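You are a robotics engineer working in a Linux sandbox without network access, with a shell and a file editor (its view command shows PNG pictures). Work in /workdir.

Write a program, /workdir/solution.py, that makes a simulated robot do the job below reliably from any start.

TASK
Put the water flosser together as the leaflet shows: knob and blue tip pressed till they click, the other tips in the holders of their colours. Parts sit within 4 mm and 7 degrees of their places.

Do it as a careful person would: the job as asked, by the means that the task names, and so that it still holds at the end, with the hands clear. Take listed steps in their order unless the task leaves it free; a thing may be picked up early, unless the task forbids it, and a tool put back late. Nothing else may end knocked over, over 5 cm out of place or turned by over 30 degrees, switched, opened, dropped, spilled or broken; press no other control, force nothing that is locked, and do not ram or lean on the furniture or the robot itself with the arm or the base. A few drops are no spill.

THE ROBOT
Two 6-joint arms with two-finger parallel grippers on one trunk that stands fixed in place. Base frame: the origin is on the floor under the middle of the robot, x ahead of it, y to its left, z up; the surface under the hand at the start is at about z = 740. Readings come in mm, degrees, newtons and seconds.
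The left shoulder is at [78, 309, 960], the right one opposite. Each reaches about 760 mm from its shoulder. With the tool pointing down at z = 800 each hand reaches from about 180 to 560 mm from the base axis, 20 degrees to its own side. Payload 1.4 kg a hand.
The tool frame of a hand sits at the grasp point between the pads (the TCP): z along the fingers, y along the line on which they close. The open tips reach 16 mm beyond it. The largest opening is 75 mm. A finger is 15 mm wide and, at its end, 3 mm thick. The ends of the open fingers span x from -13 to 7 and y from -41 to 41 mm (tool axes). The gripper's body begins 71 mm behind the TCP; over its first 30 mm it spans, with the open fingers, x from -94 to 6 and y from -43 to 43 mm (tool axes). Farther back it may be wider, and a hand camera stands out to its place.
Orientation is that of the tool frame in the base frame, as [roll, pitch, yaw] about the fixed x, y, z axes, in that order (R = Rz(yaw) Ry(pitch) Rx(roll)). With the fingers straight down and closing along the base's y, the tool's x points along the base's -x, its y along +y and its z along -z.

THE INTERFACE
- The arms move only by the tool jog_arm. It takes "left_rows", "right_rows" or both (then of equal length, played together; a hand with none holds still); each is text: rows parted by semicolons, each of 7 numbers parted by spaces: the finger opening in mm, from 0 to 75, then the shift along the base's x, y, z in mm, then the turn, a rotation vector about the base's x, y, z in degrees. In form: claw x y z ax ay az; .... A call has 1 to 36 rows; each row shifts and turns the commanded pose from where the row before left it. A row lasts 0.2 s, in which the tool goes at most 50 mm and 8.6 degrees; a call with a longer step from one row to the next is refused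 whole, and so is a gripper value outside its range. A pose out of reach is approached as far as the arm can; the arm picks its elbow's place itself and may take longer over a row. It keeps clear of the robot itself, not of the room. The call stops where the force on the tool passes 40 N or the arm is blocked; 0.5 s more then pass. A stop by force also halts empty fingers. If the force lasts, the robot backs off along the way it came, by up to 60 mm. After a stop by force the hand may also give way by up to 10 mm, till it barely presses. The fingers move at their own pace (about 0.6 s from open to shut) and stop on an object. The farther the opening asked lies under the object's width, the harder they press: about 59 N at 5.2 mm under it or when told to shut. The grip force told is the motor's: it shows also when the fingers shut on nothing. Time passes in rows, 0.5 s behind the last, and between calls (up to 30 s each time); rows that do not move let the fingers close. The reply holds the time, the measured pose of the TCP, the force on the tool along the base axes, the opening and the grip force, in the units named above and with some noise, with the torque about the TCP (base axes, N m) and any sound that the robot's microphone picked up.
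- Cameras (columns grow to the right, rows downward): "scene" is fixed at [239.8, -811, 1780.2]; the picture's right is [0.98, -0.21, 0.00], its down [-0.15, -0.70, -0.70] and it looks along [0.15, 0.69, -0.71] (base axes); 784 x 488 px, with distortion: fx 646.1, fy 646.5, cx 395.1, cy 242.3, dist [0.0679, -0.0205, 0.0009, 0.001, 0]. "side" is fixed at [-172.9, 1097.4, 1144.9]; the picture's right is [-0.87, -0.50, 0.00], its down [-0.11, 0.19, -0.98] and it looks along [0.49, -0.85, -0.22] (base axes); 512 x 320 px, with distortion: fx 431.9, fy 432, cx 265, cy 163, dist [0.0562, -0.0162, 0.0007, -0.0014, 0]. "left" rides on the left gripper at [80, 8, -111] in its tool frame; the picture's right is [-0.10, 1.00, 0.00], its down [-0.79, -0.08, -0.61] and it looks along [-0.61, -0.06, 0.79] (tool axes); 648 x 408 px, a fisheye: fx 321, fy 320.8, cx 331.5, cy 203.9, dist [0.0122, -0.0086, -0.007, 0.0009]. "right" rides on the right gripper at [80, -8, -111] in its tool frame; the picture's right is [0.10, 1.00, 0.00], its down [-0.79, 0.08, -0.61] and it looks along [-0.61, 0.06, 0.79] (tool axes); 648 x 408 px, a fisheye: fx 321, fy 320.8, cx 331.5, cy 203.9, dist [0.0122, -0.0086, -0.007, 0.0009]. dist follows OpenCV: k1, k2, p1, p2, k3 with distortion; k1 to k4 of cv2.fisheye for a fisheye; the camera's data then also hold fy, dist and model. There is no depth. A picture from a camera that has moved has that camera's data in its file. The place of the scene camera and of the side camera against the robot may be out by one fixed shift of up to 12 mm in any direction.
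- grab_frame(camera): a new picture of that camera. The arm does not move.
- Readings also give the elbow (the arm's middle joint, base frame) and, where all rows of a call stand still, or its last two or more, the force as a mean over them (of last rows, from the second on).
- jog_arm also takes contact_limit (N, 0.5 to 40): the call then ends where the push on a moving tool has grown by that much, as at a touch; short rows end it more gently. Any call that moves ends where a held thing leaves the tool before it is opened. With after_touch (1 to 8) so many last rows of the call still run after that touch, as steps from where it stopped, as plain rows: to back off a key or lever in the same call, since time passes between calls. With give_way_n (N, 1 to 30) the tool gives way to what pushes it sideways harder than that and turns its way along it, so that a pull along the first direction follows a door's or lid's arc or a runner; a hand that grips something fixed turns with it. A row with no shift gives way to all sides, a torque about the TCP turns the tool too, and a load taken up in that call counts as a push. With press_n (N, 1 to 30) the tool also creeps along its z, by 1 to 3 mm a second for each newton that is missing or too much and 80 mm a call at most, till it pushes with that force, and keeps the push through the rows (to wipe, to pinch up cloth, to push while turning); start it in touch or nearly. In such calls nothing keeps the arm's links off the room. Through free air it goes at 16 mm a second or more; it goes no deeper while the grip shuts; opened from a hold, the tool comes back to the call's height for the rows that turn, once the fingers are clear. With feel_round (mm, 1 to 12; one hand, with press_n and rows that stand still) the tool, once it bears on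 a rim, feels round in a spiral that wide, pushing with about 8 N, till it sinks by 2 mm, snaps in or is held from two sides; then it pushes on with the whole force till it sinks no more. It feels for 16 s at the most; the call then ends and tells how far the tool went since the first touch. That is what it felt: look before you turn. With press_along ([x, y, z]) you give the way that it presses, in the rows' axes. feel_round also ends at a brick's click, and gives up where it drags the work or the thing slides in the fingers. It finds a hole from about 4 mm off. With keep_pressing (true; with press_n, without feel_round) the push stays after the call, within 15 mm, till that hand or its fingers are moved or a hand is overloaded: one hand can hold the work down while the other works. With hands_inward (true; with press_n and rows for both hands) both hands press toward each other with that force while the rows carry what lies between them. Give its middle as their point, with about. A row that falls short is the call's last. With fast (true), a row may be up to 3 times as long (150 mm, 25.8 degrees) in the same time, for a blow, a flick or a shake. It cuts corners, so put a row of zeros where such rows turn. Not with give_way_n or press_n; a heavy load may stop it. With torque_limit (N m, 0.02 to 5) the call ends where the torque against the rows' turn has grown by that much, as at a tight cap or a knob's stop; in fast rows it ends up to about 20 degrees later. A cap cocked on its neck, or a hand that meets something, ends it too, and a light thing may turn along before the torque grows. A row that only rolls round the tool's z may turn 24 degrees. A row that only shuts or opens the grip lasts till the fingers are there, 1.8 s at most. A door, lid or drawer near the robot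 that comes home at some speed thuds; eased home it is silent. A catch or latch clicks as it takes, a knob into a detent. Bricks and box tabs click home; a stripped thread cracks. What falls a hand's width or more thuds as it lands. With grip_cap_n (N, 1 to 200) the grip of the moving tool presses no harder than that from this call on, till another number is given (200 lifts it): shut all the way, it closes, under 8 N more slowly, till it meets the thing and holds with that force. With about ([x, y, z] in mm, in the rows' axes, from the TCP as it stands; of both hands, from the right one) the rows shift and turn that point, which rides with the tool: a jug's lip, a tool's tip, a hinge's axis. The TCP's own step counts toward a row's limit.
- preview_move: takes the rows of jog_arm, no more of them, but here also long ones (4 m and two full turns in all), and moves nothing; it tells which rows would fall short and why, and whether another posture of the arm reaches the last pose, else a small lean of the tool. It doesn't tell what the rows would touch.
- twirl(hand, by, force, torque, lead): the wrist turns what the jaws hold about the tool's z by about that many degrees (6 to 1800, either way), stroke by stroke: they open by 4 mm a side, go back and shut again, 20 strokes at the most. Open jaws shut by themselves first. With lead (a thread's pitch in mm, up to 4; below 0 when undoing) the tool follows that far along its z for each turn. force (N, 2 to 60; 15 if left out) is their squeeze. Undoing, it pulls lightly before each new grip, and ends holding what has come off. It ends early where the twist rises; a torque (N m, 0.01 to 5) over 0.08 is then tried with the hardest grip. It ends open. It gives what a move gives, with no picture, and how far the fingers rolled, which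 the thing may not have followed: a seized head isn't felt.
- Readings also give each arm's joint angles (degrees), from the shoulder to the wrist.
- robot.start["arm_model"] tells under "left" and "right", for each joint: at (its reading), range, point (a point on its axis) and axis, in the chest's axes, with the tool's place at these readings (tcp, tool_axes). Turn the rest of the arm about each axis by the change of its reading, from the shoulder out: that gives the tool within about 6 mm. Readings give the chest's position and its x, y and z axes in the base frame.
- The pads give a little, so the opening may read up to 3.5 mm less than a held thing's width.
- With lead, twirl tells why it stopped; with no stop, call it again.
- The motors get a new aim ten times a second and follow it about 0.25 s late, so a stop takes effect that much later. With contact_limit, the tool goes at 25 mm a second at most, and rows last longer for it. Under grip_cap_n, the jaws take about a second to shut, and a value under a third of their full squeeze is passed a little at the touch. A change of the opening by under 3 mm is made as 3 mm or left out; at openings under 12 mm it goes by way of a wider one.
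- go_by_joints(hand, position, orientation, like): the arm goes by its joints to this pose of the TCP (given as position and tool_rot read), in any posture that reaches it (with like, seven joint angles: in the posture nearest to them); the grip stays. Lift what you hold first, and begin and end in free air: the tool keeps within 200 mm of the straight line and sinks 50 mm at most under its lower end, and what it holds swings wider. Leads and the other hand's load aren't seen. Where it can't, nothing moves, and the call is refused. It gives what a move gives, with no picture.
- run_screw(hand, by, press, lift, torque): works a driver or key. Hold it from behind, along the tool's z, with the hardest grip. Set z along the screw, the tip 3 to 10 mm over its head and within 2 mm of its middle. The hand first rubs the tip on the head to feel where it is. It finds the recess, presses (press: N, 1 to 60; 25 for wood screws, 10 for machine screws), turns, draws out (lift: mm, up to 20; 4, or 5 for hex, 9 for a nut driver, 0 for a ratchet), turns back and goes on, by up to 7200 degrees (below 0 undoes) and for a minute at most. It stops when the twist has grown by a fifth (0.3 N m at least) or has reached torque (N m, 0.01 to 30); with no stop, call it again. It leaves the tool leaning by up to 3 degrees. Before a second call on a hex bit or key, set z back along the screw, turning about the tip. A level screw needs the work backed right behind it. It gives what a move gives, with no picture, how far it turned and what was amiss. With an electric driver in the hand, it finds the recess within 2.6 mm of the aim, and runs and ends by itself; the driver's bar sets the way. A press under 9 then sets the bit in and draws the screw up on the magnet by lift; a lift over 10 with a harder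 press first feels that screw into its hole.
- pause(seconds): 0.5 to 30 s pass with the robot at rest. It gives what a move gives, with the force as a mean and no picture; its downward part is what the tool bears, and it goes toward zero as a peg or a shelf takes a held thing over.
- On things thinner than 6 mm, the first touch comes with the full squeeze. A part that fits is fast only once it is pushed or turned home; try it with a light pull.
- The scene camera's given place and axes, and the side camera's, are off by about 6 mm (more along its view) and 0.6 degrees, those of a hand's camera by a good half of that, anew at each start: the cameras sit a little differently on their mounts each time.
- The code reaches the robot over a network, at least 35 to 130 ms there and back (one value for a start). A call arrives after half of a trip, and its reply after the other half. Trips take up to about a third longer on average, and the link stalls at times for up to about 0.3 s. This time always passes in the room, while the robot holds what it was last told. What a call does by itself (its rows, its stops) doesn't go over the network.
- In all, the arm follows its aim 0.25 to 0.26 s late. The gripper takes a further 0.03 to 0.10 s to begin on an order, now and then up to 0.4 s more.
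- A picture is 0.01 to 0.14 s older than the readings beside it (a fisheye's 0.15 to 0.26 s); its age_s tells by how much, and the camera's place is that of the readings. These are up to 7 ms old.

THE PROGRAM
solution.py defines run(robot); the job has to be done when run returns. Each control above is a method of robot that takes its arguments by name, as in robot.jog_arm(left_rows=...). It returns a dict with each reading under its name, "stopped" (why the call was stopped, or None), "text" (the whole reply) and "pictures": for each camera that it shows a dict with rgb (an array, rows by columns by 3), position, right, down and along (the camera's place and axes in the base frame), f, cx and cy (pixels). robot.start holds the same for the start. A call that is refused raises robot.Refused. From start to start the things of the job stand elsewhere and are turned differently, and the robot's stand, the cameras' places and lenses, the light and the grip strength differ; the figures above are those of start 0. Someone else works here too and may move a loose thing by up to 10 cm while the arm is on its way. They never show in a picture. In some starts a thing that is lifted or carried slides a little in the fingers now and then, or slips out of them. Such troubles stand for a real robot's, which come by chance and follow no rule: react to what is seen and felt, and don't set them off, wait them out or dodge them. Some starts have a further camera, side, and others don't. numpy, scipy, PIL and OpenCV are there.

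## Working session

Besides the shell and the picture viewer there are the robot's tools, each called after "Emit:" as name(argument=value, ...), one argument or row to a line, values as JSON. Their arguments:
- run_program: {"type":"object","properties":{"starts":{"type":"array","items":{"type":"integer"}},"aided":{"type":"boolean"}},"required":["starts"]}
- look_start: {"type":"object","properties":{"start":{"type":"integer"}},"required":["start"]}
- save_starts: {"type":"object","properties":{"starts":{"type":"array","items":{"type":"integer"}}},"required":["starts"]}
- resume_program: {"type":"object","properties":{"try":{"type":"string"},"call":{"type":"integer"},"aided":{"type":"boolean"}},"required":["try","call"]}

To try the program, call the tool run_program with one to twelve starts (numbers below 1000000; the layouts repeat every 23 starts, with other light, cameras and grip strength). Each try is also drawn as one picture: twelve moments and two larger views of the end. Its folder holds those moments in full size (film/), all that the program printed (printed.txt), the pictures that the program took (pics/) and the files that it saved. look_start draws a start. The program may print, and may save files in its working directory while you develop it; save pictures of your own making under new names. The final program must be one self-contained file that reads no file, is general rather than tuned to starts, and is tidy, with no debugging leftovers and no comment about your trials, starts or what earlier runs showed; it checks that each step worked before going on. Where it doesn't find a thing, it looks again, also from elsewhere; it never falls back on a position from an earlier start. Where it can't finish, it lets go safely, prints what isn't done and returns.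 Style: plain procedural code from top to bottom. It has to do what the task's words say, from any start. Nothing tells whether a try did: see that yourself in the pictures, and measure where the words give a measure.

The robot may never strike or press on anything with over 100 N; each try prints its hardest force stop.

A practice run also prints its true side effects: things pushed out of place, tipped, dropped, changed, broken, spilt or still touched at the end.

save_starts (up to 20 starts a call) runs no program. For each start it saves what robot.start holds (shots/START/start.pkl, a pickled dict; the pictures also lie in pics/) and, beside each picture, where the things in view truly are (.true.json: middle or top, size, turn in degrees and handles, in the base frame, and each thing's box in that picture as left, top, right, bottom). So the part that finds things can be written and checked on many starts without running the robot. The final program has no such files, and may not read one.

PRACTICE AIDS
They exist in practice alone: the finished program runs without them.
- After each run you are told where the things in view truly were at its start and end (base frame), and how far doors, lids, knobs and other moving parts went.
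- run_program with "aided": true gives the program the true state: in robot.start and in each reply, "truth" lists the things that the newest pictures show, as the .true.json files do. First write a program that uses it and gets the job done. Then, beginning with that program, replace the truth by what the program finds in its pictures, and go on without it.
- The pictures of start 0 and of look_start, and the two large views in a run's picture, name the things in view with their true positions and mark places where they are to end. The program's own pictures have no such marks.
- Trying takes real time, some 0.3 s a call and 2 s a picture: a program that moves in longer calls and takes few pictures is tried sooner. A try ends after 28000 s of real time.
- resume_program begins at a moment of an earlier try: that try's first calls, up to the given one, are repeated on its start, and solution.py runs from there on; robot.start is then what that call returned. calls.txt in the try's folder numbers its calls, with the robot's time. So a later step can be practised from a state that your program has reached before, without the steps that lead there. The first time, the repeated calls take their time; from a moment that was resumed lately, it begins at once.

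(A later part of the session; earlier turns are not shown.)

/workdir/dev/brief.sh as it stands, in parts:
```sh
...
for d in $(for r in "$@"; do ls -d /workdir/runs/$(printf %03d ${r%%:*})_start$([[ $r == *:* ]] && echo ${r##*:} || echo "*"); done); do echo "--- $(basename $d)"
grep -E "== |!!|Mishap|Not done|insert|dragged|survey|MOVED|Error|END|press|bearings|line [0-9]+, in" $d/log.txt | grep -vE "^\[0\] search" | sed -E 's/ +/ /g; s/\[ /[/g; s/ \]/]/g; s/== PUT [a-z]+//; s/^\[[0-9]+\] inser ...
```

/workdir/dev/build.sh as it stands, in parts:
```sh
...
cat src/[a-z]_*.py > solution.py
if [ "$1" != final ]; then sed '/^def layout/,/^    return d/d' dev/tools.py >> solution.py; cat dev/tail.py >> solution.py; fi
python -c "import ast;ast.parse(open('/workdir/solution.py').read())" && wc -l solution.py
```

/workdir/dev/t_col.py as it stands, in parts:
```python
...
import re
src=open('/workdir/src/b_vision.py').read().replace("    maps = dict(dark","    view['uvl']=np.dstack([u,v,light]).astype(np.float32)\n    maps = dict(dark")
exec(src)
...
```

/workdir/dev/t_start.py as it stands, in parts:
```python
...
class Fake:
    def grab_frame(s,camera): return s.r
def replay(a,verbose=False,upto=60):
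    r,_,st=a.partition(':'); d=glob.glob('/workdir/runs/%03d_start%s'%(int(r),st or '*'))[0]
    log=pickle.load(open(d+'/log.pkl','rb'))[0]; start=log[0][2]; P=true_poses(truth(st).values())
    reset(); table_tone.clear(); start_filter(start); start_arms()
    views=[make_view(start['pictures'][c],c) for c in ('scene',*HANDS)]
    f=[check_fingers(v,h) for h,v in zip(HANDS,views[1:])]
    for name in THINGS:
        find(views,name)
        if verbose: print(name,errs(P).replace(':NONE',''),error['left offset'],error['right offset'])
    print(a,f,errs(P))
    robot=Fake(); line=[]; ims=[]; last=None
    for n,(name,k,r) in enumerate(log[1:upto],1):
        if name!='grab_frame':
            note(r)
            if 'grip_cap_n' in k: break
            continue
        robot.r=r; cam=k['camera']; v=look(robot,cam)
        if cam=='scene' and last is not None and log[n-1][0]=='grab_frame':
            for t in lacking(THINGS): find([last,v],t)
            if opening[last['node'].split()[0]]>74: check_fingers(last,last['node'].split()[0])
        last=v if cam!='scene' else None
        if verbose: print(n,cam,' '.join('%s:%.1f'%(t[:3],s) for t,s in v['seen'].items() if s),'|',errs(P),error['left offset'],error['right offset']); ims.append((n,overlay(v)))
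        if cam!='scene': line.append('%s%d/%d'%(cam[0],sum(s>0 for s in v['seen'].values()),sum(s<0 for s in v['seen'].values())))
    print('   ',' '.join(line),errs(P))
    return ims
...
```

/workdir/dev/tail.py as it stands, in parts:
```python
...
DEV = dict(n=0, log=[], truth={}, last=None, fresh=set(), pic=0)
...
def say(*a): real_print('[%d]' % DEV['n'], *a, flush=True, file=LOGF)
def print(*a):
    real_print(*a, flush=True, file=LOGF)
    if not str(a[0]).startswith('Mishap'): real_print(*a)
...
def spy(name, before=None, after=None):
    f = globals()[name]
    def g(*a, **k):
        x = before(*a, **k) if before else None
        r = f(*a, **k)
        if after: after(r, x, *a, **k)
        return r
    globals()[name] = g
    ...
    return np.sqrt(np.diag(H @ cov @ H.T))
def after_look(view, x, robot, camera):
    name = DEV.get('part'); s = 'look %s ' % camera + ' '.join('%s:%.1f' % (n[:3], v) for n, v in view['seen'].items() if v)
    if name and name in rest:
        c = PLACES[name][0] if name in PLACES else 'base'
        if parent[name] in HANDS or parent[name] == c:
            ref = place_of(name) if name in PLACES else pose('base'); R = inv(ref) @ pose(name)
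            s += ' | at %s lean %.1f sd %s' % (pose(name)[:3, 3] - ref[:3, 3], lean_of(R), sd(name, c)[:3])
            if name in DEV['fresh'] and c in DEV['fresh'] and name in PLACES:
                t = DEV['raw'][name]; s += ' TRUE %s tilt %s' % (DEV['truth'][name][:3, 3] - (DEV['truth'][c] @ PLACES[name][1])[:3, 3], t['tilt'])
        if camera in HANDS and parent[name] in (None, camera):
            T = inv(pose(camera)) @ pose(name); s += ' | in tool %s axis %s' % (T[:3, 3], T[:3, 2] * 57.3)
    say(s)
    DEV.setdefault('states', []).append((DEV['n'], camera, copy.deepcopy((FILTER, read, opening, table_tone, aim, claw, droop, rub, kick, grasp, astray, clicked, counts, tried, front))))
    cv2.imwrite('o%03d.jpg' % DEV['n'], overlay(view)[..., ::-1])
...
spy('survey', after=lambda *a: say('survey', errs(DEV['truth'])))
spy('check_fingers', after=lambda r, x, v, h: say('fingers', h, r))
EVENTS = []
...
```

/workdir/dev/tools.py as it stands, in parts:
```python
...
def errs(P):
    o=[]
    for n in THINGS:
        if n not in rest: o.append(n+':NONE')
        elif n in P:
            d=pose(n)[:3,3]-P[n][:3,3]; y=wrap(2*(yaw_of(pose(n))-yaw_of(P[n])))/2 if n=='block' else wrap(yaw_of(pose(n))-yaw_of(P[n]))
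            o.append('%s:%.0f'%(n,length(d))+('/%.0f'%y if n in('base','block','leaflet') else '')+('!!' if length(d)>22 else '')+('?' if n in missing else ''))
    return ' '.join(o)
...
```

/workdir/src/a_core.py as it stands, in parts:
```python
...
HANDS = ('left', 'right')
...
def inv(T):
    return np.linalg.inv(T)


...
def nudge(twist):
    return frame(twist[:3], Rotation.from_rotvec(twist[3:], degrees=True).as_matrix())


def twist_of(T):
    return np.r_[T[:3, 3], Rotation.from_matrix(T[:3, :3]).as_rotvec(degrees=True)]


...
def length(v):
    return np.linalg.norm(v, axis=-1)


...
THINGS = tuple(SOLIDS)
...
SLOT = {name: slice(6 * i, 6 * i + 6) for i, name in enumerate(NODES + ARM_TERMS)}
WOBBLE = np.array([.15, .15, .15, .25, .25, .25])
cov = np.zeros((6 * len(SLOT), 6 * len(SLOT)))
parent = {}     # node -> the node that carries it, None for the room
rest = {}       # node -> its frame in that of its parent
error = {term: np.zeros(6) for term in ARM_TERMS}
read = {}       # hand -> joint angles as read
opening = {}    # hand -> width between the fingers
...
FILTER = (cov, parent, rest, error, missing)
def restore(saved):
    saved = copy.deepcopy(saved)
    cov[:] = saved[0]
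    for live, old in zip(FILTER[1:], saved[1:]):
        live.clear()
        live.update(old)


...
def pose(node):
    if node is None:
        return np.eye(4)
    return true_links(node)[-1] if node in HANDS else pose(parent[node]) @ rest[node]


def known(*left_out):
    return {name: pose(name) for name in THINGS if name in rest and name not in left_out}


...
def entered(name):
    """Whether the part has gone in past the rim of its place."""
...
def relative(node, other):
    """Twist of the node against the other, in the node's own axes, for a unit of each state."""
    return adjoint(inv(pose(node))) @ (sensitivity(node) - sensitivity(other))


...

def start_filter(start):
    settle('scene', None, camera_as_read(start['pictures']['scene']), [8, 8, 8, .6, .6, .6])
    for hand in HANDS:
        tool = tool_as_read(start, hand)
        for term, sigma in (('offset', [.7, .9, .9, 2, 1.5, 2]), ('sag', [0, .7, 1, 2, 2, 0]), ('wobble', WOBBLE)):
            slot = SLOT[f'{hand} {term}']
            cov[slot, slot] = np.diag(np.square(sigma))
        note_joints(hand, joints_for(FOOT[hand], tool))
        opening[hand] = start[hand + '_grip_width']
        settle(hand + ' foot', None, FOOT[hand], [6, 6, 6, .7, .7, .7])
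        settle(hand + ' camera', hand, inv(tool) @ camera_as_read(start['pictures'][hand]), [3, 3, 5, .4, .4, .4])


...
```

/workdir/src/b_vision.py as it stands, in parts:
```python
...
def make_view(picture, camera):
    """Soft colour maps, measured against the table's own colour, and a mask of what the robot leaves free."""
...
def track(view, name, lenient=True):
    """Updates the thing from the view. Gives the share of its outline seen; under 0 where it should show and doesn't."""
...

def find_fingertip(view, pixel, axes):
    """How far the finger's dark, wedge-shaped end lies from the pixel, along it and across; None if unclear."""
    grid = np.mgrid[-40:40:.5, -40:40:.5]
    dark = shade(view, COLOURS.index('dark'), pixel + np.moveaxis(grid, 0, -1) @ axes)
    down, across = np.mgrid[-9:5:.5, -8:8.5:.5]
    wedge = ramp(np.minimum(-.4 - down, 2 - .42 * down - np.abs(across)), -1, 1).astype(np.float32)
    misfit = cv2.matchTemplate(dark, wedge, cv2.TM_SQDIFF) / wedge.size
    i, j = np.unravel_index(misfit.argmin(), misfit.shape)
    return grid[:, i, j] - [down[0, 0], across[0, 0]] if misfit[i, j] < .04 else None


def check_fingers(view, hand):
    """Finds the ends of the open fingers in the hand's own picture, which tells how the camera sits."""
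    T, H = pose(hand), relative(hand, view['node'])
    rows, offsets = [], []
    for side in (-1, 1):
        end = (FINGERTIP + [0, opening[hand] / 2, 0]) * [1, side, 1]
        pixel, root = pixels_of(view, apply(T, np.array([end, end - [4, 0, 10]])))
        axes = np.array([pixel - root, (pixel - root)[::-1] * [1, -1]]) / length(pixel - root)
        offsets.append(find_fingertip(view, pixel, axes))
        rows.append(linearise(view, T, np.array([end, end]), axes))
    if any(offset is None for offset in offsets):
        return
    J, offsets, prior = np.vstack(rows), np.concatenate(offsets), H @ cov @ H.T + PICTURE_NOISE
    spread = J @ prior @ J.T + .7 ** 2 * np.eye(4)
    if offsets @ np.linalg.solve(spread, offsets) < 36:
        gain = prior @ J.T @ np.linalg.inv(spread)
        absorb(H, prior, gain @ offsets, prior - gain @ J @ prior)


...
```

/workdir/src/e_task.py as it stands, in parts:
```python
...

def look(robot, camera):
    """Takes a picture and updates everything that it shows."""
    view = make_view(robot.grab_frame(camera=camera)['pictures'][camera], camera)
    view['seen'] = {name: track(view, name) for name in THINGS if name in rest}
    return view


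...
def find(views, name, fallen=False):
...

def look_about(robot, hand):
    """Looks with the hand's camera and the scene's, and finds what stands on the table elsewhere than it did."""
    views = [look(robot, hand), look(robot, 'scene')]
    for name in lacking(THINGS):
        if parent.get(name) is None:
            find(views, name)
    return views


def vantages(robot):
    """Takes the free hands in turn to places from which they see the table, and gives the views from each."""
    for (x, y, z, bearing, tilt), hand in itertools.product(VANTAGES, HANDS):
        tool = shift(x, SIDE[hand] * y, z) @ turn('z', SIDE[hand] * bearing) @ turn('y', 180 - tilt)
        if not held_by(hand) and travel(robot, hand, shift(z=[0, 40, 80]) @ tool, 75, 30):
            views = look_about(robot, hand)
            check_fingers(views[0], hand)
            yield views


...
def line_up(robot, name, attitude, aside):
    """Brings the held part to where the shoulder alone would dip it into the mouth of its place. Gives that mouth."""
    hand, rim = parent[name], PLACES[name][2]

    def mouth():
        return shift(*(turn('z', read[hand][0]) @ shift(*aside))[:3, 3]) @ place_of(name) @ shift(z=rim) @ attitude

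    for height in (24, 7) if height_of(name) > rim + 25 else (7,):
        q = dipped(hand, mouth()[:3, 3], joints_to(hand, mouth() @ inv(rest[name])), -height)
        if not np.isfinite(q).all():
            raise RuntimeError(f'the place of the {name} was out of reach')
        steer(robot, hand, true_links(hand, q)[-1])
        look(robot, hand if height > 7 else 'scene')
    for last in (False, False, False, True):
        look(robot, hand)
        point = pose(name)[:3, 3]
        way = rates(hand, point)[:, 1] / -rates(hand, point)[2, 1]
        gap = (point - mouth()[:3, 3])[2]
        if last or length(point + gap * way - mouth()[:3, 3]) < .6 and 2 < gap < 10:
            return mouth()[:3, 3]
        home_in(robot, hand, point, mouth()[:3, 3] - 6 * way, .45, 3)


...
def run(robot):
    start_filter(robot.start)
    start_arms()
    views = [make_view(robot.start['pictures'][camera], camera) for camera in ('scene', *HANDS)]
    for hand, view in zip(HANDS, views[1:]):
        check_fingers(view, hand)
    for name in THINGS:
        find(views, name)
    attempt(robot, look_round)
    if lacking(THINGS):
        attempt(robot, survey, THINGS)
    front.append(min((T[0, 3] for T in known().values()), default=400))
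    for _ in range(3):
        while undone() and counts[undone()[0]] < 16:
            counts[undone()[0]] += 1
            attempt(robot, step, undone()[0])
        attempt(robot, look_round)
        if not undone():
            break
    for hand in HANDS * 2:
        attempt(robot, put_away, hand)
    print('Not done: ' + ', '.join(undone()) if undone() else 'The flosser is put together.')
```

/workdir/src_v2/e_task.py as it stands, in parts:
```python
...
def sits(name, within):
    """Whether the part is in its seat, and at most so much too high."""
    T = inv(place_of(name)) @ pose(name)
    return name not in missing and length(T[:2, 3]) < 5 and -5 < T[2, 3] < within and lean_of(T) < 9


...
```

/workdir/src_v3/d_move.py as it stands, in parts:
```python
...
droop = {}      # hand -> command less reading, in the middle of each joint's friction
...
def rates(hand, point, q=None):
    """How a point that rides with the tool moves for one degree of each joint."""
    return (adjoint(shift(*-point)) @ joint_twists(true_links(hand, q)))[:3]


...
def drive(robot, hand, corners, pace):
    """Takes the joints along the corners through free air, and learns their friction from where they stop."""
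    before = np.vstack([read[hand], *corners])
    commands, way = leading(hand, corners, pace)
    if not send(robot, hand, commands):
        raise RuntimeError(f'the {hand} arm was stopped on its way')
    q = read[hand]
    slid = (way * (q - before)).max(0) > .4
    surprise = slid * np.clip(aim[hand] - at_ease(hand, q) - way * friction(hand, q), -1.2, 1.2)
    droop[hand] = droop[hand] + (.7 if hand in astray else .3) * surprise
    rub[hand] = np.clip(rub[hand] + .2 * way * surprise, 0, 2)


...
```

```bash
cd /workdir; python - <<'E'
p='src/a_core.py'; s=open(p).read()
s=s.replace('''        for term, sigma in (('offset', [.7, .9, .9, 2, 1.5, 2]), ('sag', [0, .7, 1, 2, 2, 0]), ('wobble', WOBBLE)):
            slot = SLOT[f'{hand} {term}']
            cov[slot, slot] = np.diag(np.square(sigma))
''','''        doubt_arm(hand)
''')
s=s.replace('''def start_filter(start):''','''def doubt_arm(hand):
    """Adds as much doubt about the arm's errors as there is before any picture."""
    for term, sigma in (('offset', [.7, .9, .9, 2.3, 2, 2.3]), ('sag', [0, .7, 1, 2.5, 2, 0]), ('wobble', WOBBLE)):
        slot = SLOT[f'{hand} {term}']
        cov[slot, slot] += np.diag(np.square(sigma))


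def start_filter(start):''')
open(p,'w').write(s)

p='src/b_vision.py'; s=open(p).read()
s=s.replace('''def find_fingertip(''','''def track_all(view, lenient=True, first='base'):
    return {name: track(view, name, lenient) for name in sorted(known(), key=lambda name: name != first)}


def register(view):
    """Tracks all things in a hand's view from afar.

    One false match can mislead the rest. So where several don't fit, each is tried first, with the arm in doubt."""
    apart = [name for name in known() if parent[name] is None]
    before = copy.deepcopy(FILTER)
    seen = track_all(view)
    best, top = copy.deepcopy(FILTER), sum(seen[name] for name in apart) + 1
    if sum(seen[name] < 0 for name in apart) > 1:
        for first in filter(seen.get, apart):
            restore(before)
            doubt_arm(view['hand'])
            again = track_all(view, False, first)
            score = sum(again[name] for name in apart)
            if score > top:
                best, top = copy.deepcopy(FILTER), score
    restore(best)


def find_fingertip(''')
open(p,'w').write(s)

p='src/e_task.py'; s=open(p).read()
s=s.replace('''def look(robot, camera):
    """Takes a picture and updates everything that it shows."""
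    view = make_view(robot.grab_frame(camera=camera)['pictures'][camera], camera)
    view['seen'] = {name: track(view, name) for name in THINGS if name in rest}
    return view
''','''def look(robot, camera, afar=False):
    """Takes a picture and updates everything that it shows."""
    view = make_view(robot.grab_frame(camera=camera)['pictures'][camera], camera)
    if afar:
        check_fingers(view)
    view['seen'] = register(view) if afar else track_all(view)
    return view
''')
s=s.replace('''def look_about(robot, hand):''','''def look_about(robot, hand, afar=False):''').replace("views = [look(robot, hand), look(robot, 'scene')]","views = [look(robot, hand, afar), look(robot, 'scene')]")
s=s.replace('''            views = look_about(robot, hand)
            check_fingers(views[0], hand)
            yield views
''','''            yield look_about(robot, hand, True)
''')
s=s.replace('''    views = [make_view(robot.start['pictures'][camera], camera) for camera in ('scene', *HANDS)]
    for hand, view in zip(HANDS, views[1:]):
        check_fingers(view, hand)
    for name in THINGS:
        find(views, name)
''','''    for hand in HANDS:
        check_fingers(make_view(robot.start['pictures'][hand], hand))
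    overview = make_view(robot.start['pictures']['scene'], 'scene')
    for name in THINGS:
        find([overview], name)
''')
s=s.replace('''    for last in (False, False, False, True):
        look(robot, hand)
        point = pose(name)[:3, 3]
        way = rates(hand, point)[:, 1] / -rates(hand, point)[2, 1]
        gap = (point - mouth()[:3, 3])[2]
        if last or length(point + gap * way - mouth()[:3, 3]) < .6 and 2 < gap < 10:
''','''    for last in (False, False, False, True):
        look(robot, hand)
        point = pose(name)[:3, 3]
        way = rates(hand, point)[:, 1] / -rates(hand, point)[2, 1]
        gap = (point - mouth()[:3, 3])[2]
        if last or entered(name) or length(point + gap * way - mouth()[:3, 3]) < .6 and 2 < gap < 10:
''')
open(p,'w').write(s)

p='src/b_vision.py'; s=open(p).read()
s=s.replace('''def check_fingers(view, hand):
    """Finds the ends of the open fingers in the hand's own picture, which tells how the camera sits."""
    T, H = pose(hand), relative(hand, view['node'])
    rows, offsets = [], []
''','''def check_fingers(view):
    """Finds the ends of the open fingers in the hand's own picture, which tells how the camera sits."""
    hand, rows, offsets = view['hand'], [], []
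    T, H = pose(hand), relative(hand, view['node'])
''')
s=s.replace('''    best, top = copy.deepcopy(FILTER), sum(seen[name] for name in apart) + 1
    if sum(seen[name] < 0 for name in apart) > 1:
        for first in filter(seen.get, apart):''','''    best, top = copy.deepcopy(FILTER), sum(seen[name] for name in apart) + 1
    if sum(seen[name] < 0 for name in apart) > 1:
        for first in [name for name in apart if seen[name]]:''').replace('''                best, top = copy.deepcopy(FILTER), score
    restore(best)


def find_f''','''                best, top, seen = copy.deepcopy(FILTER), score, again
    restore(best)
    return seen


def find_f''')
open(p,'w').write(s)

p='src/d_move.py'; s=open(p).read()
s=s.replace("droop[hand] = droop[hand] + (.7 if hand in astray else .3) * surprise","droop[hand] = np.clip(droop[hand] + .3 * surprise, -1.2, 1.2)")
open(p,'w').write(s)

p='dev/tail.py'; s=open(p).read()
s=s.replace("def after_look(view, x, robot, camera):","def after_look(view, x, robot, camera, *a):").replace("spy('check_fingers', after=lambda r, x, v, h: say('fingers', h, r))","spy('check_fingers', lambda v: rest[v['node']], lambda r, x, v: say('fingers', v['hand'], twist_of(inv(x) @ rest[v['node']])))\nspy('doubt_arm', lambda h: say('doubt arm', h) if DEV['n'] else 0)\nspy('measure_moved', lambda v, name, f: pose(name), lambda r, x, v, name, f: say('   SLIP' if parent[name] in HANDS else '   nudged', name, v['hand'], (pose(name) @ nudge(r['twist']) - x)[:3, 3], 'agree', f['agree'], r['agree']) if r is not f else 0)")
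open(p,'w').write(s)
p='dev/brief.sh'; s=open(p).read()
s=s.replace('bearings|','bearings|SLIP|doubt|'); open(p,'w').write(s)

p='dev/t_start.py'; s=open(p).read()
s=s.replace("f=[check_fingers(v,h) for h,v in zip(HANDS,views[1:])]","f=[check_fingers(v) for v in views[1:]]; f=''").replace("find(views,name)\n        if verbose: print(name,errs(P).replace(':NONE',''),error['left offset'],error['right offset'])","find(views[:1],name)")
s=s.replace("v=look(robot,cam)","v=look(robot,cam,cam!='scene' and opening[cam]>74.5)").replace("            if opening[last['node'].split()[0]]>74: check_fingers(last,last['node'].split()[0])\n","")
s=s.replace("sum(s<0 for s in v['seen'].values())))","sum(s<0 for s in v['seen'].values()))+'!'*sum(s==-1 for s in v['seen'].values()))")
open(p,'w').write(s)
E
cd dev; export OMP_NUM_THREADS=1 OPENBLAS_NUM_THREADS=1; python t_start.py 23:{106,107,108,109,110,111,112,113,114,115} > /tmp/h0 & python t_start.py 23:{116,117} 22:124 22:126 17:{100,101,102,103,104,105} > /tmp/h1; wait; cat /tmp/h0 /tmp/h1
```

```text
23:106  base:5/-0 block:6/-0 tank:9 wand:NONE lid:7 knob:4 blue:5 green:5 yellow:5 pink:3
    l7/0 r7/0 r6/3 r7/1 r6/0 r5/0 base:8/0 block:7/1 tank:11 wand:6 lid:11 knob:7 blue:6 green:7 yellow:6 pink:6
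23:107  base:25/0!! block:20/-0 tank:23!! wand:21 lid:22!! knob:22!! blue:22 green:22 yellow:22 pink:20
    l7/0 r5/0 r3/0 r3/0 r2/1! l5/0 l7/0 l8/0 l8/0 l7/0 l8/0 l8/0 l7/0 l7/0 base:88/0!! block:14/0 tank:13 wand:15 lid:13 knob:13 blue:15 green:15 yellow:15 pink:14
23:108  base:4/0 block:7/1 tank:5 wand:6 lid:7 knob:5 blue:9 green:8 yellow:9 pink:8
    l10/0 r1/0 r4/0 r4/0 r4/0 r3/0 base:6/1 block:8/1 tank:16 wand:5 lid:7 knob:4 blue:9 green:8 yellow:9 pink:9
23:109  base:3/-1 block:1/-0 tank:2 wand:1 lid:4 knob:3 blue:NONE green:3 yellow:NONE pink:3
    l9/0 r1/0 l10/0 r4/0 l6/0 r8/0 l10/0 r5/0 l10/0 l5/0 l6/0 l6/0 base:5/-4 block:2/-0 tank:2 wand:2 lid:3 knob:2 blue:3 green:3 yellow:3 pink:3
23:110  base:6/-0 block:7/1 tank:8 wand:8 lid:8 knob:8 blue:6 green:6 yellow:6 pink:6
    l7/0 r7/1 l6/0 l6/0 l6/0 l6/0 l5/0 base:12/0 block:12/1 tank:12 wand:13 lid:12 knob:11 blue:11 green:12 yellow:11 pink:12
23:111  base:2/0 block:2/0 tank:3 wand:NONE lid:2 knob:1 blue:NONE green:3 yellow:NONE pink:3
    l8/0 r6/0 l2/0 l1/0 l1/0 l11/0 l3/0 l3/0 l2/0 l11/0 l2/0 l3/0 l3/0 l1/0 base:2/0 block:2/-0 tank:1 wand:2 lid:1 knob:2 blue:2 green:2 yellow:2 pink:1
23:112  base:4/-0 block:2/1 tank:4 wand:3 lid:4 knob:2 blue:4 green:4 yellow:4 pink:4
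    l8/0 r4/0 l4/0 l4/0 l4/0 l4/0 l4/0 l4/0 l4/0 base:3/-0 block:2/-0 tank:4 wand:3 lid:5 knob:3 blue:3 green:3 yellow:3 pink:3
23:113  base:13/-0 block:14/-0 tank:13 wand:13 lid:13 knob:14 blue:13 green:13 yellow:12 pink:12
    l9/0 r3/0 l6/0 l5/1! l9/1! l6/0 l6/0 l5/0 l5/0 base:67/7!! block:9/-1 tank:5 wand:4 lid:8 knob:8 blue:8 green:8 yellow:9 pink:8
23:114  base:9/-0 tank:10 wand:9 lid:10 knob:9 blue:8 green:8 yellow:8 pink:8
    l10/0 r3/0 l2/0 l2/0 l2/0 l2/0 base:5/0 tank:7 wand:5 lid:7 knob:7 blue:3 green:4 yellow:3 pink:4
23:115  base:NONE block:5/1 tank:6 wand:5 lid:8 knob:5 blue:4 green:5 yellow:3 pink:5
    l10/0 r9/0 l6/1 l7/0 l5/0 l4/0 base:5/0 block:5/0 tank:5 wand:5 lid:6 knob:5 blue:5 green:5 yellow:5 pink:5
23:116  base:22/1!! block:14/1 tank:21 wand:17 lid:19 knob:17 blue:14 green:14 yellow:13 pink:15
    l9/0 r2/0 r3/0 r3/0 r2/0 r2/0 base:11/0 block:8/0 tank:10 wand:9 lid:9 knob:8 blue:7 green:7 yellow:7 pink:7
23:117  base:4/-1 block:4/-0 tank:5 wand:5 lid:5 knob:3 blue:4 green:4 yellow:4 pink:5
    l10/0 r5/0 r3/0 r3/0 r3/0 r3/0 base:5/-1 block:4/-1 tank:6 wand:4 lid:5 knob:4 blue:4 green:4 yellow:4 pink:4
22:124  base:3/-0 block:3/0 tank:4 wand:3 lid:1 knob:2 blue:NONE green:3 yellow:3 pink:51!!
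    l6/1 r4/0 r6/0 r4/0 r3/0 r3/0 base:3/-0 block:1/0 tank:2 wand:2 lid:2 knob:2 blue:2 green:1 yellow:2 pink:49!!
22:126  base:20/0 block:20/1 tank:21 wand:21 lid:20 knob:19 blue:NONE green:21 yellow:NONE pink:20
    l6/0 r6/0 l4/0 l5/0 l3/0 l3/0 base:15/-0 block:16/0 tank:16 wand:14 lid:15 knob:14 blue:15 green:15 yellow:16 pink:15
17:100  base:14/0 block:16/-0 tank:16 wand:14 lid:15 knob:16 blue:16 green:16 yellow:17 pink:16
    l8/0 r5/0 l4/0 l4/0 l3/0 l3/0 base:13/-0 block:13/-0 tank:13 wand:13 lid:13 knob:13 blue:13 green:12 yellow:14 pink:13
17:101  base:6/-0 block:3/1 tank:5 wand:4 lid:8 knob:8 blue:NONE green:NONE yellow:3 pink:48!!
    l5/1 r5/0 l10/1! l10/1! l9/0 l9/0 base:5/-0 block:3/0 tank:4 wand:4 lid:6 knob:6 blue:3 green:4 yellow:3 pink:47!!?
17:102  base:6/-0 block:6/1 tank:9 wand:3 lid:8 knob:8 blue:5 green:5 yellow:4 pink:6
    l10/0 r5/0 r10/1 r11/0 r6/0 r9/0 base:5/-1 block:5/0 tank:6 wand:5 lid:5 knob:5 blue:4 green:5 yellow:5 pink:5
17:103  base:25/0!! block:26/1!! tank:25!! wand:26!! lid:26!! knob:26!! blue:NONE green:27!! yellow:NONE pink:26!!
    l6/0 r2/0 r8/1 r8/1 r7/1 r8/0 r8/0 base:10/0 block:10/1 tank:10 wand:10 lid:11 knob:11 blue:11 green:12 yellow:12 pink:11
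17:104  base:13/-0 block:12/0 tank:14 wand:13 lid:12 knob:11 blue:12 green:13 yellow:12 pink:12
    l9/0 r2/0 l8/3 l7/3 l7/3 l8/1 base:10/0 block:10/-0 tank:11 wand:11 lid:10 knob:10 blue:11 green:11 yellow:11 pink:11
17:105  base:10/0 block:11/0 leaflet:20/0 tank:10 wand:10 lid:9 knob:9 blue:10 green:10 yellow:10 pink:10
    l6/0 r3/0 l5/0 l4/0 l4/0 l4/0 base:8/0 block:7/0 leaflet:17/-0 tank:7 wand:8 lid:6 knob:6 blue:7 green:6 yellow:7 pink:6
```

```bash
cd /workdir; ls; wc -l src/*.py; cat dev/build.sh; cat src/a_core.py
```

```text
dev
pics
runs
shots
solution.py
src
src_v1
src_v2
src_v3
start0
  405 src/a_core.py
  485 src/b_vision.py
  297 src/c_plan.py
  199 src/d_move.py
  409 src/e_task.py
 1795 total
#!/bin/bash
cd /workdir
cat src/[a-z]_*.py > solution.py
if [ "$1" != final ]; then sed '/^def layout/,/^    return d/d' dev/tools.py >> solution.py; cat dev/tail.py >> solution.py; fi
python -c "import ast;ast.parse(open('/workdir/solution.py').read())" && wc -l solution.py
"""Put the water flosser together.

The places of the parts and the errors of arms and cameras are held in one Kalman filter, which is fed
by fitting the parts' outlines to pictures. Grips and paths are searched against a collision model.
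Lengths are in mm, angles in degrees, poses are 4 x 4 frames.
"""
import collections
import copy
import itertools

import cv2
import numpy as np
from scipy.spatial.transform import Rotation

RAD = np.pi / 180
TABLE = 740.0
HANDS = ('left', 'right')
TIPS = ('blue', 'green', 'yellow', 'pink')


# ---------------------------------------------------------------- frames

def shift(x=0.0, y=0.0, z=0.0):
    p = np.stack(np.broadcast_arrays(x, y, z), -1)
    T = np.tile(np.eye(4), p.shape[:-1] + (1, 1))
    T[..., :3, 3] = p
    return T


def turn(axis, angle):
    a = np.asarray(angle) * RAD
    i, j = ((1, 2), (2, 0), (0, 1))['xyz'.index(axis)]
    T = np.tile(np.eye(4), a.shape + (1, 1))
    T[..., i, i] = T[..., j, j] = np.cos(a)
    T[..., j, i], T[..., i, j] = np.sin(a), -np.sin(a)
    return T


def frame(position, axes):
    T = shift(*position)
    T[:3, :3] = Rotation.from_matrix(axes).as_matrix()
    return T


def inv(T):
    return np.linalg.inv(T)


def apply(T, points):
    return points @ np.swapaxes(T[..., :3, :3], -1, -2) + (T[..., None, :3, 3] if T.ndim > 2 else T[:3, 3])


def nudge(twist):
    return frame(twist[:3], Rotation.from_rotvec(twist[3:], degrees=True).as_matrix())


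def twist_of(T):
    return np.r_[T[:3, 3], Rotation.from_matrix(T[:3, :3]).as_rotvec(degrees=True)]


def adjoint(T):
    """Carries a small twist in the axes of T over to the axes in which T is given."""
    A = np.zeros((6, 6))
    A[:3, :3] = A[3:, 3:] = T[:3, :3]
    A[:3, 3:] = np.cross(T[:3, 3], T[:3, :3].T).T * RAD
    return A


def length(v):
    return np.linalg.norm(v, axis=-1)


def ramp(x, low, high):
    return np.clip((x - low) / (high - low), 0, 1)


def lean_of(T):
    return np.arccos(np.clip(T[2, 2], -1, 1)) / RAD


def yaw_of(T):
    return np.arctan2(T[1, 0], T[0, 0]) / RAD


def flat(T):
    """The pose set level on the table."""
    return shift(T[0, 3], T[1, 3], TABLE) @ turn('z', yaw_of(T))


def wrap(angle):
    return (angle + 180) % 360 - 180


# ---------------------------------------------------------------- arms

FOOT = {'left': shift(60, 300, 960), 'right': shift(60, -300, 960)}
SIDE = {'left': 1, 'right': -1}
UPPER_ARM, FOREARM, WRIST = 264.0, 252.2, 74.0
CHAIN = (('z', shift()), ('y', shift(20)), ('y', shift(z=UPPER_ARM)), ('y', shift(z=FOREARM)),
         ('x', shift(z=WRIST)), ('z', shift()))
TOOL = shift(44, 0, 166.3)
JOINT_LOW = np.array([-80, -45, 16, -68, -75, -110])
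JOINT_HIGH = np.array([80, 105, 152, 96, 75, 110])
STIFFNESS = np.array([75, 75, 75, 27, 27, 27])      # N m per radian


def links(foot, q):
    """The frames of the six joints and of the tool."""
    out = [foot]
    for i, (axis, offset) in enumerate(CHAIN):
        out.append(out[-1] @ offset @ turn(axis, q[..., i]))
    return out[1:] + [out[-1] @ TOOL]


def joints_for(foot, tool):
    """Inverse kinematics; nan where the pose is out of reach."""
    W = inv(foot) @ tool @ inv(TOOL)
    x, y, z = W[..., 0, 3], W[..., 1, 3], W[..., 2, 3]
    swing = np.arctan2(y, x) / RAD
    M = turn('z', -swing) @ W
    pitch = np.arctan2(M[..., 0, 2], M[..., 2, 2]) % (2 * np.pi)
    side = np.arcsin(np.clip(-M[..., 1, 2], -1, 1))
    roll = np.arctan2(M[..., 1, 0], M[..., 1, 1])
    u, v = np.hypot(x, y) - 20 - WRIST * np.sin(pitch), z - WRIST * np.cos(pitch)
    with np.errstate(invalid='ignore'):
        elbow = np.arccos((u * u + v * v - UPPER_ARM ** 2 - FOREARM ** 2) / (2 * UPPER_ARM * FOREARM))
    shoulder = np.arctan2(u, v) - np.arctan2(FOREARM * np.sin(elbow), UPPER_ARM + FOREARM * np.cos(elbow))
    return np.stack([swing * RAD, shoulder, elbow, pitch - shoulder - elbow, side, roll], -1) / RAD


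def joint_twists(frames):
    """Twist in the base frame for one degree of each joint, as columns."""
    return np.array([adjoint(T)[:, 3 + 'xyz'.index(axis)] for T, (axis, _) in zip(frames, CHAIN)]).T


def weight_moments(q):
    """Shape of the weight's moment on each joint."""
    upper, fore, wrist = np.sin(np.cumsum(q[..., 1:4], -1) * RAD).T
    side = np.sin(q[..., 4] * RAD) * np.cos(q[..., 1:4].sum(-1) * RAD).T
    return np.array([0 * side, .58 * upper + .33 * fore + .13 * wrist, .33 * fore + .13 * wrist,
                     .13 * wrist, -.06 * side, 0 * side]).T


# ---------------------------------------------------------------- things

def disc(colour, z0, z1, radius, bore=0.0, x=0.0, y=0.0, blur=0.0):
    return dict(colour=colour, middle=np.array([x, y, (z0 + z1) / 2]),
                half=np.array([radius, radius, (z1 - z0) / 2]), round=True, bore=bore, blur=blur)


def brick(colour, z0, z1, wide, deep, fillet=0.01, x=0.0, y=0.0):
    return dict(colour=colour, middle=np.array([x, y, (z0 + z1) / 2]),
                half=np.array([wide, deep, z1 - z0]) / 2, round=False, fillet=fillet, blur=0.0)


HOLDERS = {'green': (0, -38), 'yellow': (-36, -38), 'pink': (-72, -38)}
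SEAT, CUP, SHAFT = (52, 22), (-52, 22), (55, -38)
LEAFLET_LEAN = turn('x', -30.5)

# Solids of each thing in its own frame. Those without a colour only take up room.
SOLIDS = {
    'base': [*[disc(colour, 44, 59.1, 8.3, 0, *xy) for colour, xy in HOLDERS.items()],
             brick('white', 0, 44, 190, 125, 8), disc('teal', 44, 56, 33.4, 29.8, *SEAT),
             disc('teal', 44, 68, 19.9, 15.8, *CUP), disc('steel', 44, 53.3, 2.9, 0, *SHAFT)],
    'block': [brick('wood', 0, 20, 190, 50)],
    'leaflet': [brick('white', 0, 297, 420, 2), brick(None, 0, 260, 420, 120, y=60)],
    'tank': [disc('teal', 2, 104.6, 28, blur=.9), disc('steel', 3.2, 4.4, 6), disc(None, 0, 105, 29)],
    'wand': [disc('teal', 105.4, 119, 11.8), disc('white', 0, 103, 15), disc('steel', 29.6, 31.6, 15.2)],
    'lid': [disc('teal', 11.4, 24.5, 7.6), disc('white', 9.4, 10.4, 28.7), disc(None, 0, 11, 29)],
    'knob': [disc('teal', .3, 15.3, 13.1, blur=.25)],
    **{tip: [disc(tip, 14.4, 30, 7.1), disc(tip, 30, 75, 2.25), disc(tip, 0, 14, 3.5), disc(None, 75, 83, 4),
             *[disc(None, 83, 91, 3, y=y) for y in (-8, -3, 3, 8)]] for tip in TIPS},
}
THINGS = tuple(SOLIDS)

ORDER = ('knob', 'tank', 'lid', 'wand', 'blue', 'green', 'yellow', 'pink')
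CLICKING = ('knob', 'blue')
# What each part goes onto, its frame there, and how far above that it first meets the rim.
PLACES = {'knob': ('base', shift(*SHAFT, 44), 9.3), 'tank': ('base', shift(*SEAT, 44), 12),
          'lid': ('tank', shift(z=97), 8), 'wand': ('base', shift(*CUP, 44), 24),
          'blue': ('wand', shift(z=105), 14),
          **{tip: ('base', shift(*xy, 45), 14) for tip, xy in HOLDERS.items()}}


# ---------------------------------------------------------------- the filter

NODES = THINGS + ('scene', 'left foot', 'right foot', 'left camera', 'right camera')
ARM_TERMS = tuple(f'{hand} {term}' for hand in HANDS for term in ('offset', 'sag', 'wobble'))
SLOT = {name: slice(6 * i, 6 * i + 6) for i, name in enumerate(NODES + ARM_TERMS)}
WOBBLE = np.array([.15, .15, .15, .25, .25, .25])

cov = np.zeros((6 * len(SLOT), 6 * len(SLOT)))
parent = {}     # node -> the node that carries it, None for the room
rest = {}       # node -> its frame in that of its parent
error = {term: np.zeros(6) for term in ARM_TERMS}
read = {}       # hand -> joint angles as read
opening = {}    # hand -> width between the fingers
grasp = {}      # hand -> width at which it took what it holds
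missing = set()     # things that weren't where they should have shown
FILTER = (cov, parent, rest, error, missing)


def restore(saved):
    saved = copy.deepcopy(saved)
    cov[:] = saved[0]
    for live, old in zip(FILTER[1:], saved[1:]):
        live.clear()
        live.update(old)


def bend(hand, q):
    """True joint angles less those read."""
    return error[hand + ' offset'] + error[hand + ' wobble'] + error[hand + ' sag'] * weight_moments(q)


def true_links(hand, q=None):
    q = read[hand] if q is None else q
    return links(rest[hand + ' foot'], q + bend(hand, q))


def joints_to(hand, tool):
    """The readings at which the tool truly has this pose."""
    q = joints_for(rest[hand + ' foot'], tool)
    return q - bend(hand, q)


def pose(node):
    if node is None:
        return np.eye(4)
    return true_links(node)[-1] if node in HANDS else pose(parent[node]) @ rest[node]


def known(*left_out):
    return {name: pose(name) for name in THINGS if name in rest and name not in left_out}


def rides(node, carrier):
    return node == carrier or node in rest and rides(parent[node], carrier)


def held_by(hand):
    return next((name for name in THINGS if name in rest and parent[name] == hand), None)


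def place_of(name):
    return pose(PLACES[name][0]) @ PLACES[name][1]


def height_of(name):
    return (inv(place_of(name)) @ pose(name))[2, 3]


def entered(name):
    """Whether the part has gone in past the rim of its place."""
    if name not in PLACES or PLACES[name][0] not in rest:
        return False
    T = inv(place_of(name)) @ pose(name)
    over = length(T[:2, 3]) < (10 if name in HOLDERS else 14)
    return over and -9 < T[2, 3] < PLACES[name][2] - 3.5 and lean_of(T) < 15


def sensitivity(node):
    """Twist of the node in the base frame for a unit of each state."""
    if node is None:
        return np.zeros((6, len(cov)))
    if node in HANDS:
        J, twists = sensitivity(node + ' foot'), joint_twists(true_links(node))
        J[:, SLOT[node + ' offset']] = J[:, SLOT[node + ' wobble']] = twists
        J[:, SLOT[node + ' sag']] = twists * weight_moments(read[node])
        return J
    J = sensitivity(parent[node])
    J[:, SLOT[node]] = adjoint(pose(node))
    return J


def relative(node, other):
    """Twist of the node against the other, in the node's own axes, for a unit of each state."""
    return adjoint(inv(pose(node))) @ (sensitivity(node) - sensitivity(other))


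def absorb(H, prior, twist, posterior):
    """Takes in that the twist H x, of the prior covariance, was found to have this mean and covariance."""
    gain = cov @ H.T @ np.linalg.inv(prior)
    step = gain @ twist
    cov[:] -= gain @ (prior - posterior) @ gain.T
    cov[:] = (cov + cov.T) / 2
    for node in rest:
        rest[node] = rest[node] @ nudge(step[SLOT[node]])
    for term in error:
        error[term] += step[SLOT[term]]


def loosen(node, sigma, axes=None):
    """Adds doubt about the node's pose, along and about the given axes (else the room's, at the node)."""
    T = pose(node)
    A = adjoint(inv(T) @ (shift(*T[:3, 3]) if axes is None else axes)) * sigma
    cov[SLOT[node], SLOT[node]] += A @ A.T


def forget(node):
    cov[SLOT[node], :] = cov[:, SLOT[node]] = 0
    rest.pop(node, None)


def settle(node, carrier, local, sigma):
    """Starts the node afresh at this frame of its carrier."""
    forget(node)
    parent[node], rest[node] = carrier, local
    loosen(node, sigma)


def hand_over(node, carrier):
    """From now on the node rides with another carrier."""
    H, slot = relative(node, carrier), SLOT[node]
    rest[node], parent[node] = inv(pose(carrier)) @ pose(node), carrier
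    cov[slot, :] = H @ cov
    cov[:, slot] = cov @ H.T


def spin(node, angle):
    """Turns the node's frame about its own z."""
    A, slot = adjoint(turn('z', -angle)), SLOT[node]
    rest[node] = rest[node] @ turn('z', angle)
    cov[slot, :] = A @ cov[slot, :]
    cov[:, slot] = cov[:, slot] @ A.T


def note_joints(hand, q):
    """Takes new joint readings; the arm's unexplained error wanders as it moves."""
    travel = np.abs(q - read.get(hand, q))
    keep = np.exp(-travel.max() / 40) * np.where(travel > .08, .97, 1)
    slot = SLOT[hand + ' wobble']
    error[hand + ' wobble'] *= keep
    cov[slot, :] *= keep[:, None]
    cov[:, slot] *= keep
    cov[slot, slot] += np.diag(WOBBLE ** 2 * (1 - keep ** 2))
    read[hand] = q


def tool_as_read(reply, hand):
    axes = Rotation.from_euler('xyz', reply[hand + '_tool_rot'], degrees=True).as_matrix()
    return frame(reply[hand + '_position'], axes)


def camera_as_read(picture):
    return frame(picture['position'], np.array([picture['right'], picture['down'], picture['along']]).T)


def doubt_arm(hand):
    """Adds as much doubt about the arm's errors as there is before any picture."""
    for term, sigma in (('offset', [.7, .9, .9, 2.3, 2, 2.3]), ('sag', [0, .7, 1, 2.5, 2, 0]), ('wobble', WOBBLE)):
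        slot = SLOT[f'{hand} {term}']
        cov[slot, slot] += np.diag(np.square(sigma))


def start_filter(start):
    settle('scene', None, camera_as_read(start['pictures']['scene']), [8, 8, 8, .6, .6, .6])
    for hand in HANDS:
        tool = tool_as_read(start, hand)
        doubt_arm(hand)
        note_joints(hand, joints_for(FOOT[hand], tool))
        opening[hand] = start[hand + '_grip_width']
        settle(hand + ' foot', None, FOOT[hand], [6, 6, 6, .7, .7, .7])
        settle(hand + ' camera', hand, inv(tool) @ camera_as_read(start['pictures'][hand]), [3, 3, 5, .4, .4, .4])


# ---------------------------------------------------------------- the robot's body, as balls

def ball_grid(xs, ys, zs, radius):
    return np.array([[x, y, z, radius] for x in xs for y in ys for z in zs], float)


def finger_balls():
    """One finger, its pad at y = 0."""
    balls = []
    for z in (14.3, 10.5, 6, 0, -7, -16, -27, -39, -51):
        radius = np.interp(z, [-50, 14.3], [14, 1.7])
        far = np.interp(z, [-47, -38, -22, 0, 16], [-94, -60, -40, -20, -7]) + radius
        balls += [[x, radius, z, radius] for x in np.linspace(6 - radius, far, int((6 - far) / (radius + 3)) + 1)]
    return np.array(balls)


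FINGER = finger_balls()
PALM = np.vstack([ball_grid(np.linspace(-83, -5, 6), np.linspace(-32, 32, 5), [-70], 12.5),
                  ball_grid([-44], [0], [-105, -130, -155, -180], 32), ball_grid([-44], [0], [-205, -240], 42),
                  ball_grid([-83], [0], [-95], 16), ball_grid([0, 20, 40, 60], [0], [-122], 12),
                  ball_grid([88], [-6, 6], [-120], 22)])
ARM_BALLS = {1: ball_grid([0], [0], np.linspace(0, UPPER_ARM, 6), 50),
             2: ball_grid([-20], [0], np.linspace(0, FOREARM, 7), 48),
             3: ball_grid([-45, -80], [0], [WRIST], 40)}


def hand_balls(width):
    finger = FINGER + [0, width / 2, 0, 0]
    return np.vstack([finger, finger * [1, -1, 1, 1], PALM])


def placed(T, balls):
    centres = apply(T, balls[:, :3])
    return np.concatenate([centres, np.broadcast_to(balls[:, 3:], centres.shape[:-1] + (1,))], -1)


def body_balls(frames, width):
    return np.concatenate([placed(frames[-1], hand_balls(width))]
                          + [placed(frames[i], balls) for i, balls in ARM_BALLS.items()], -2)
```

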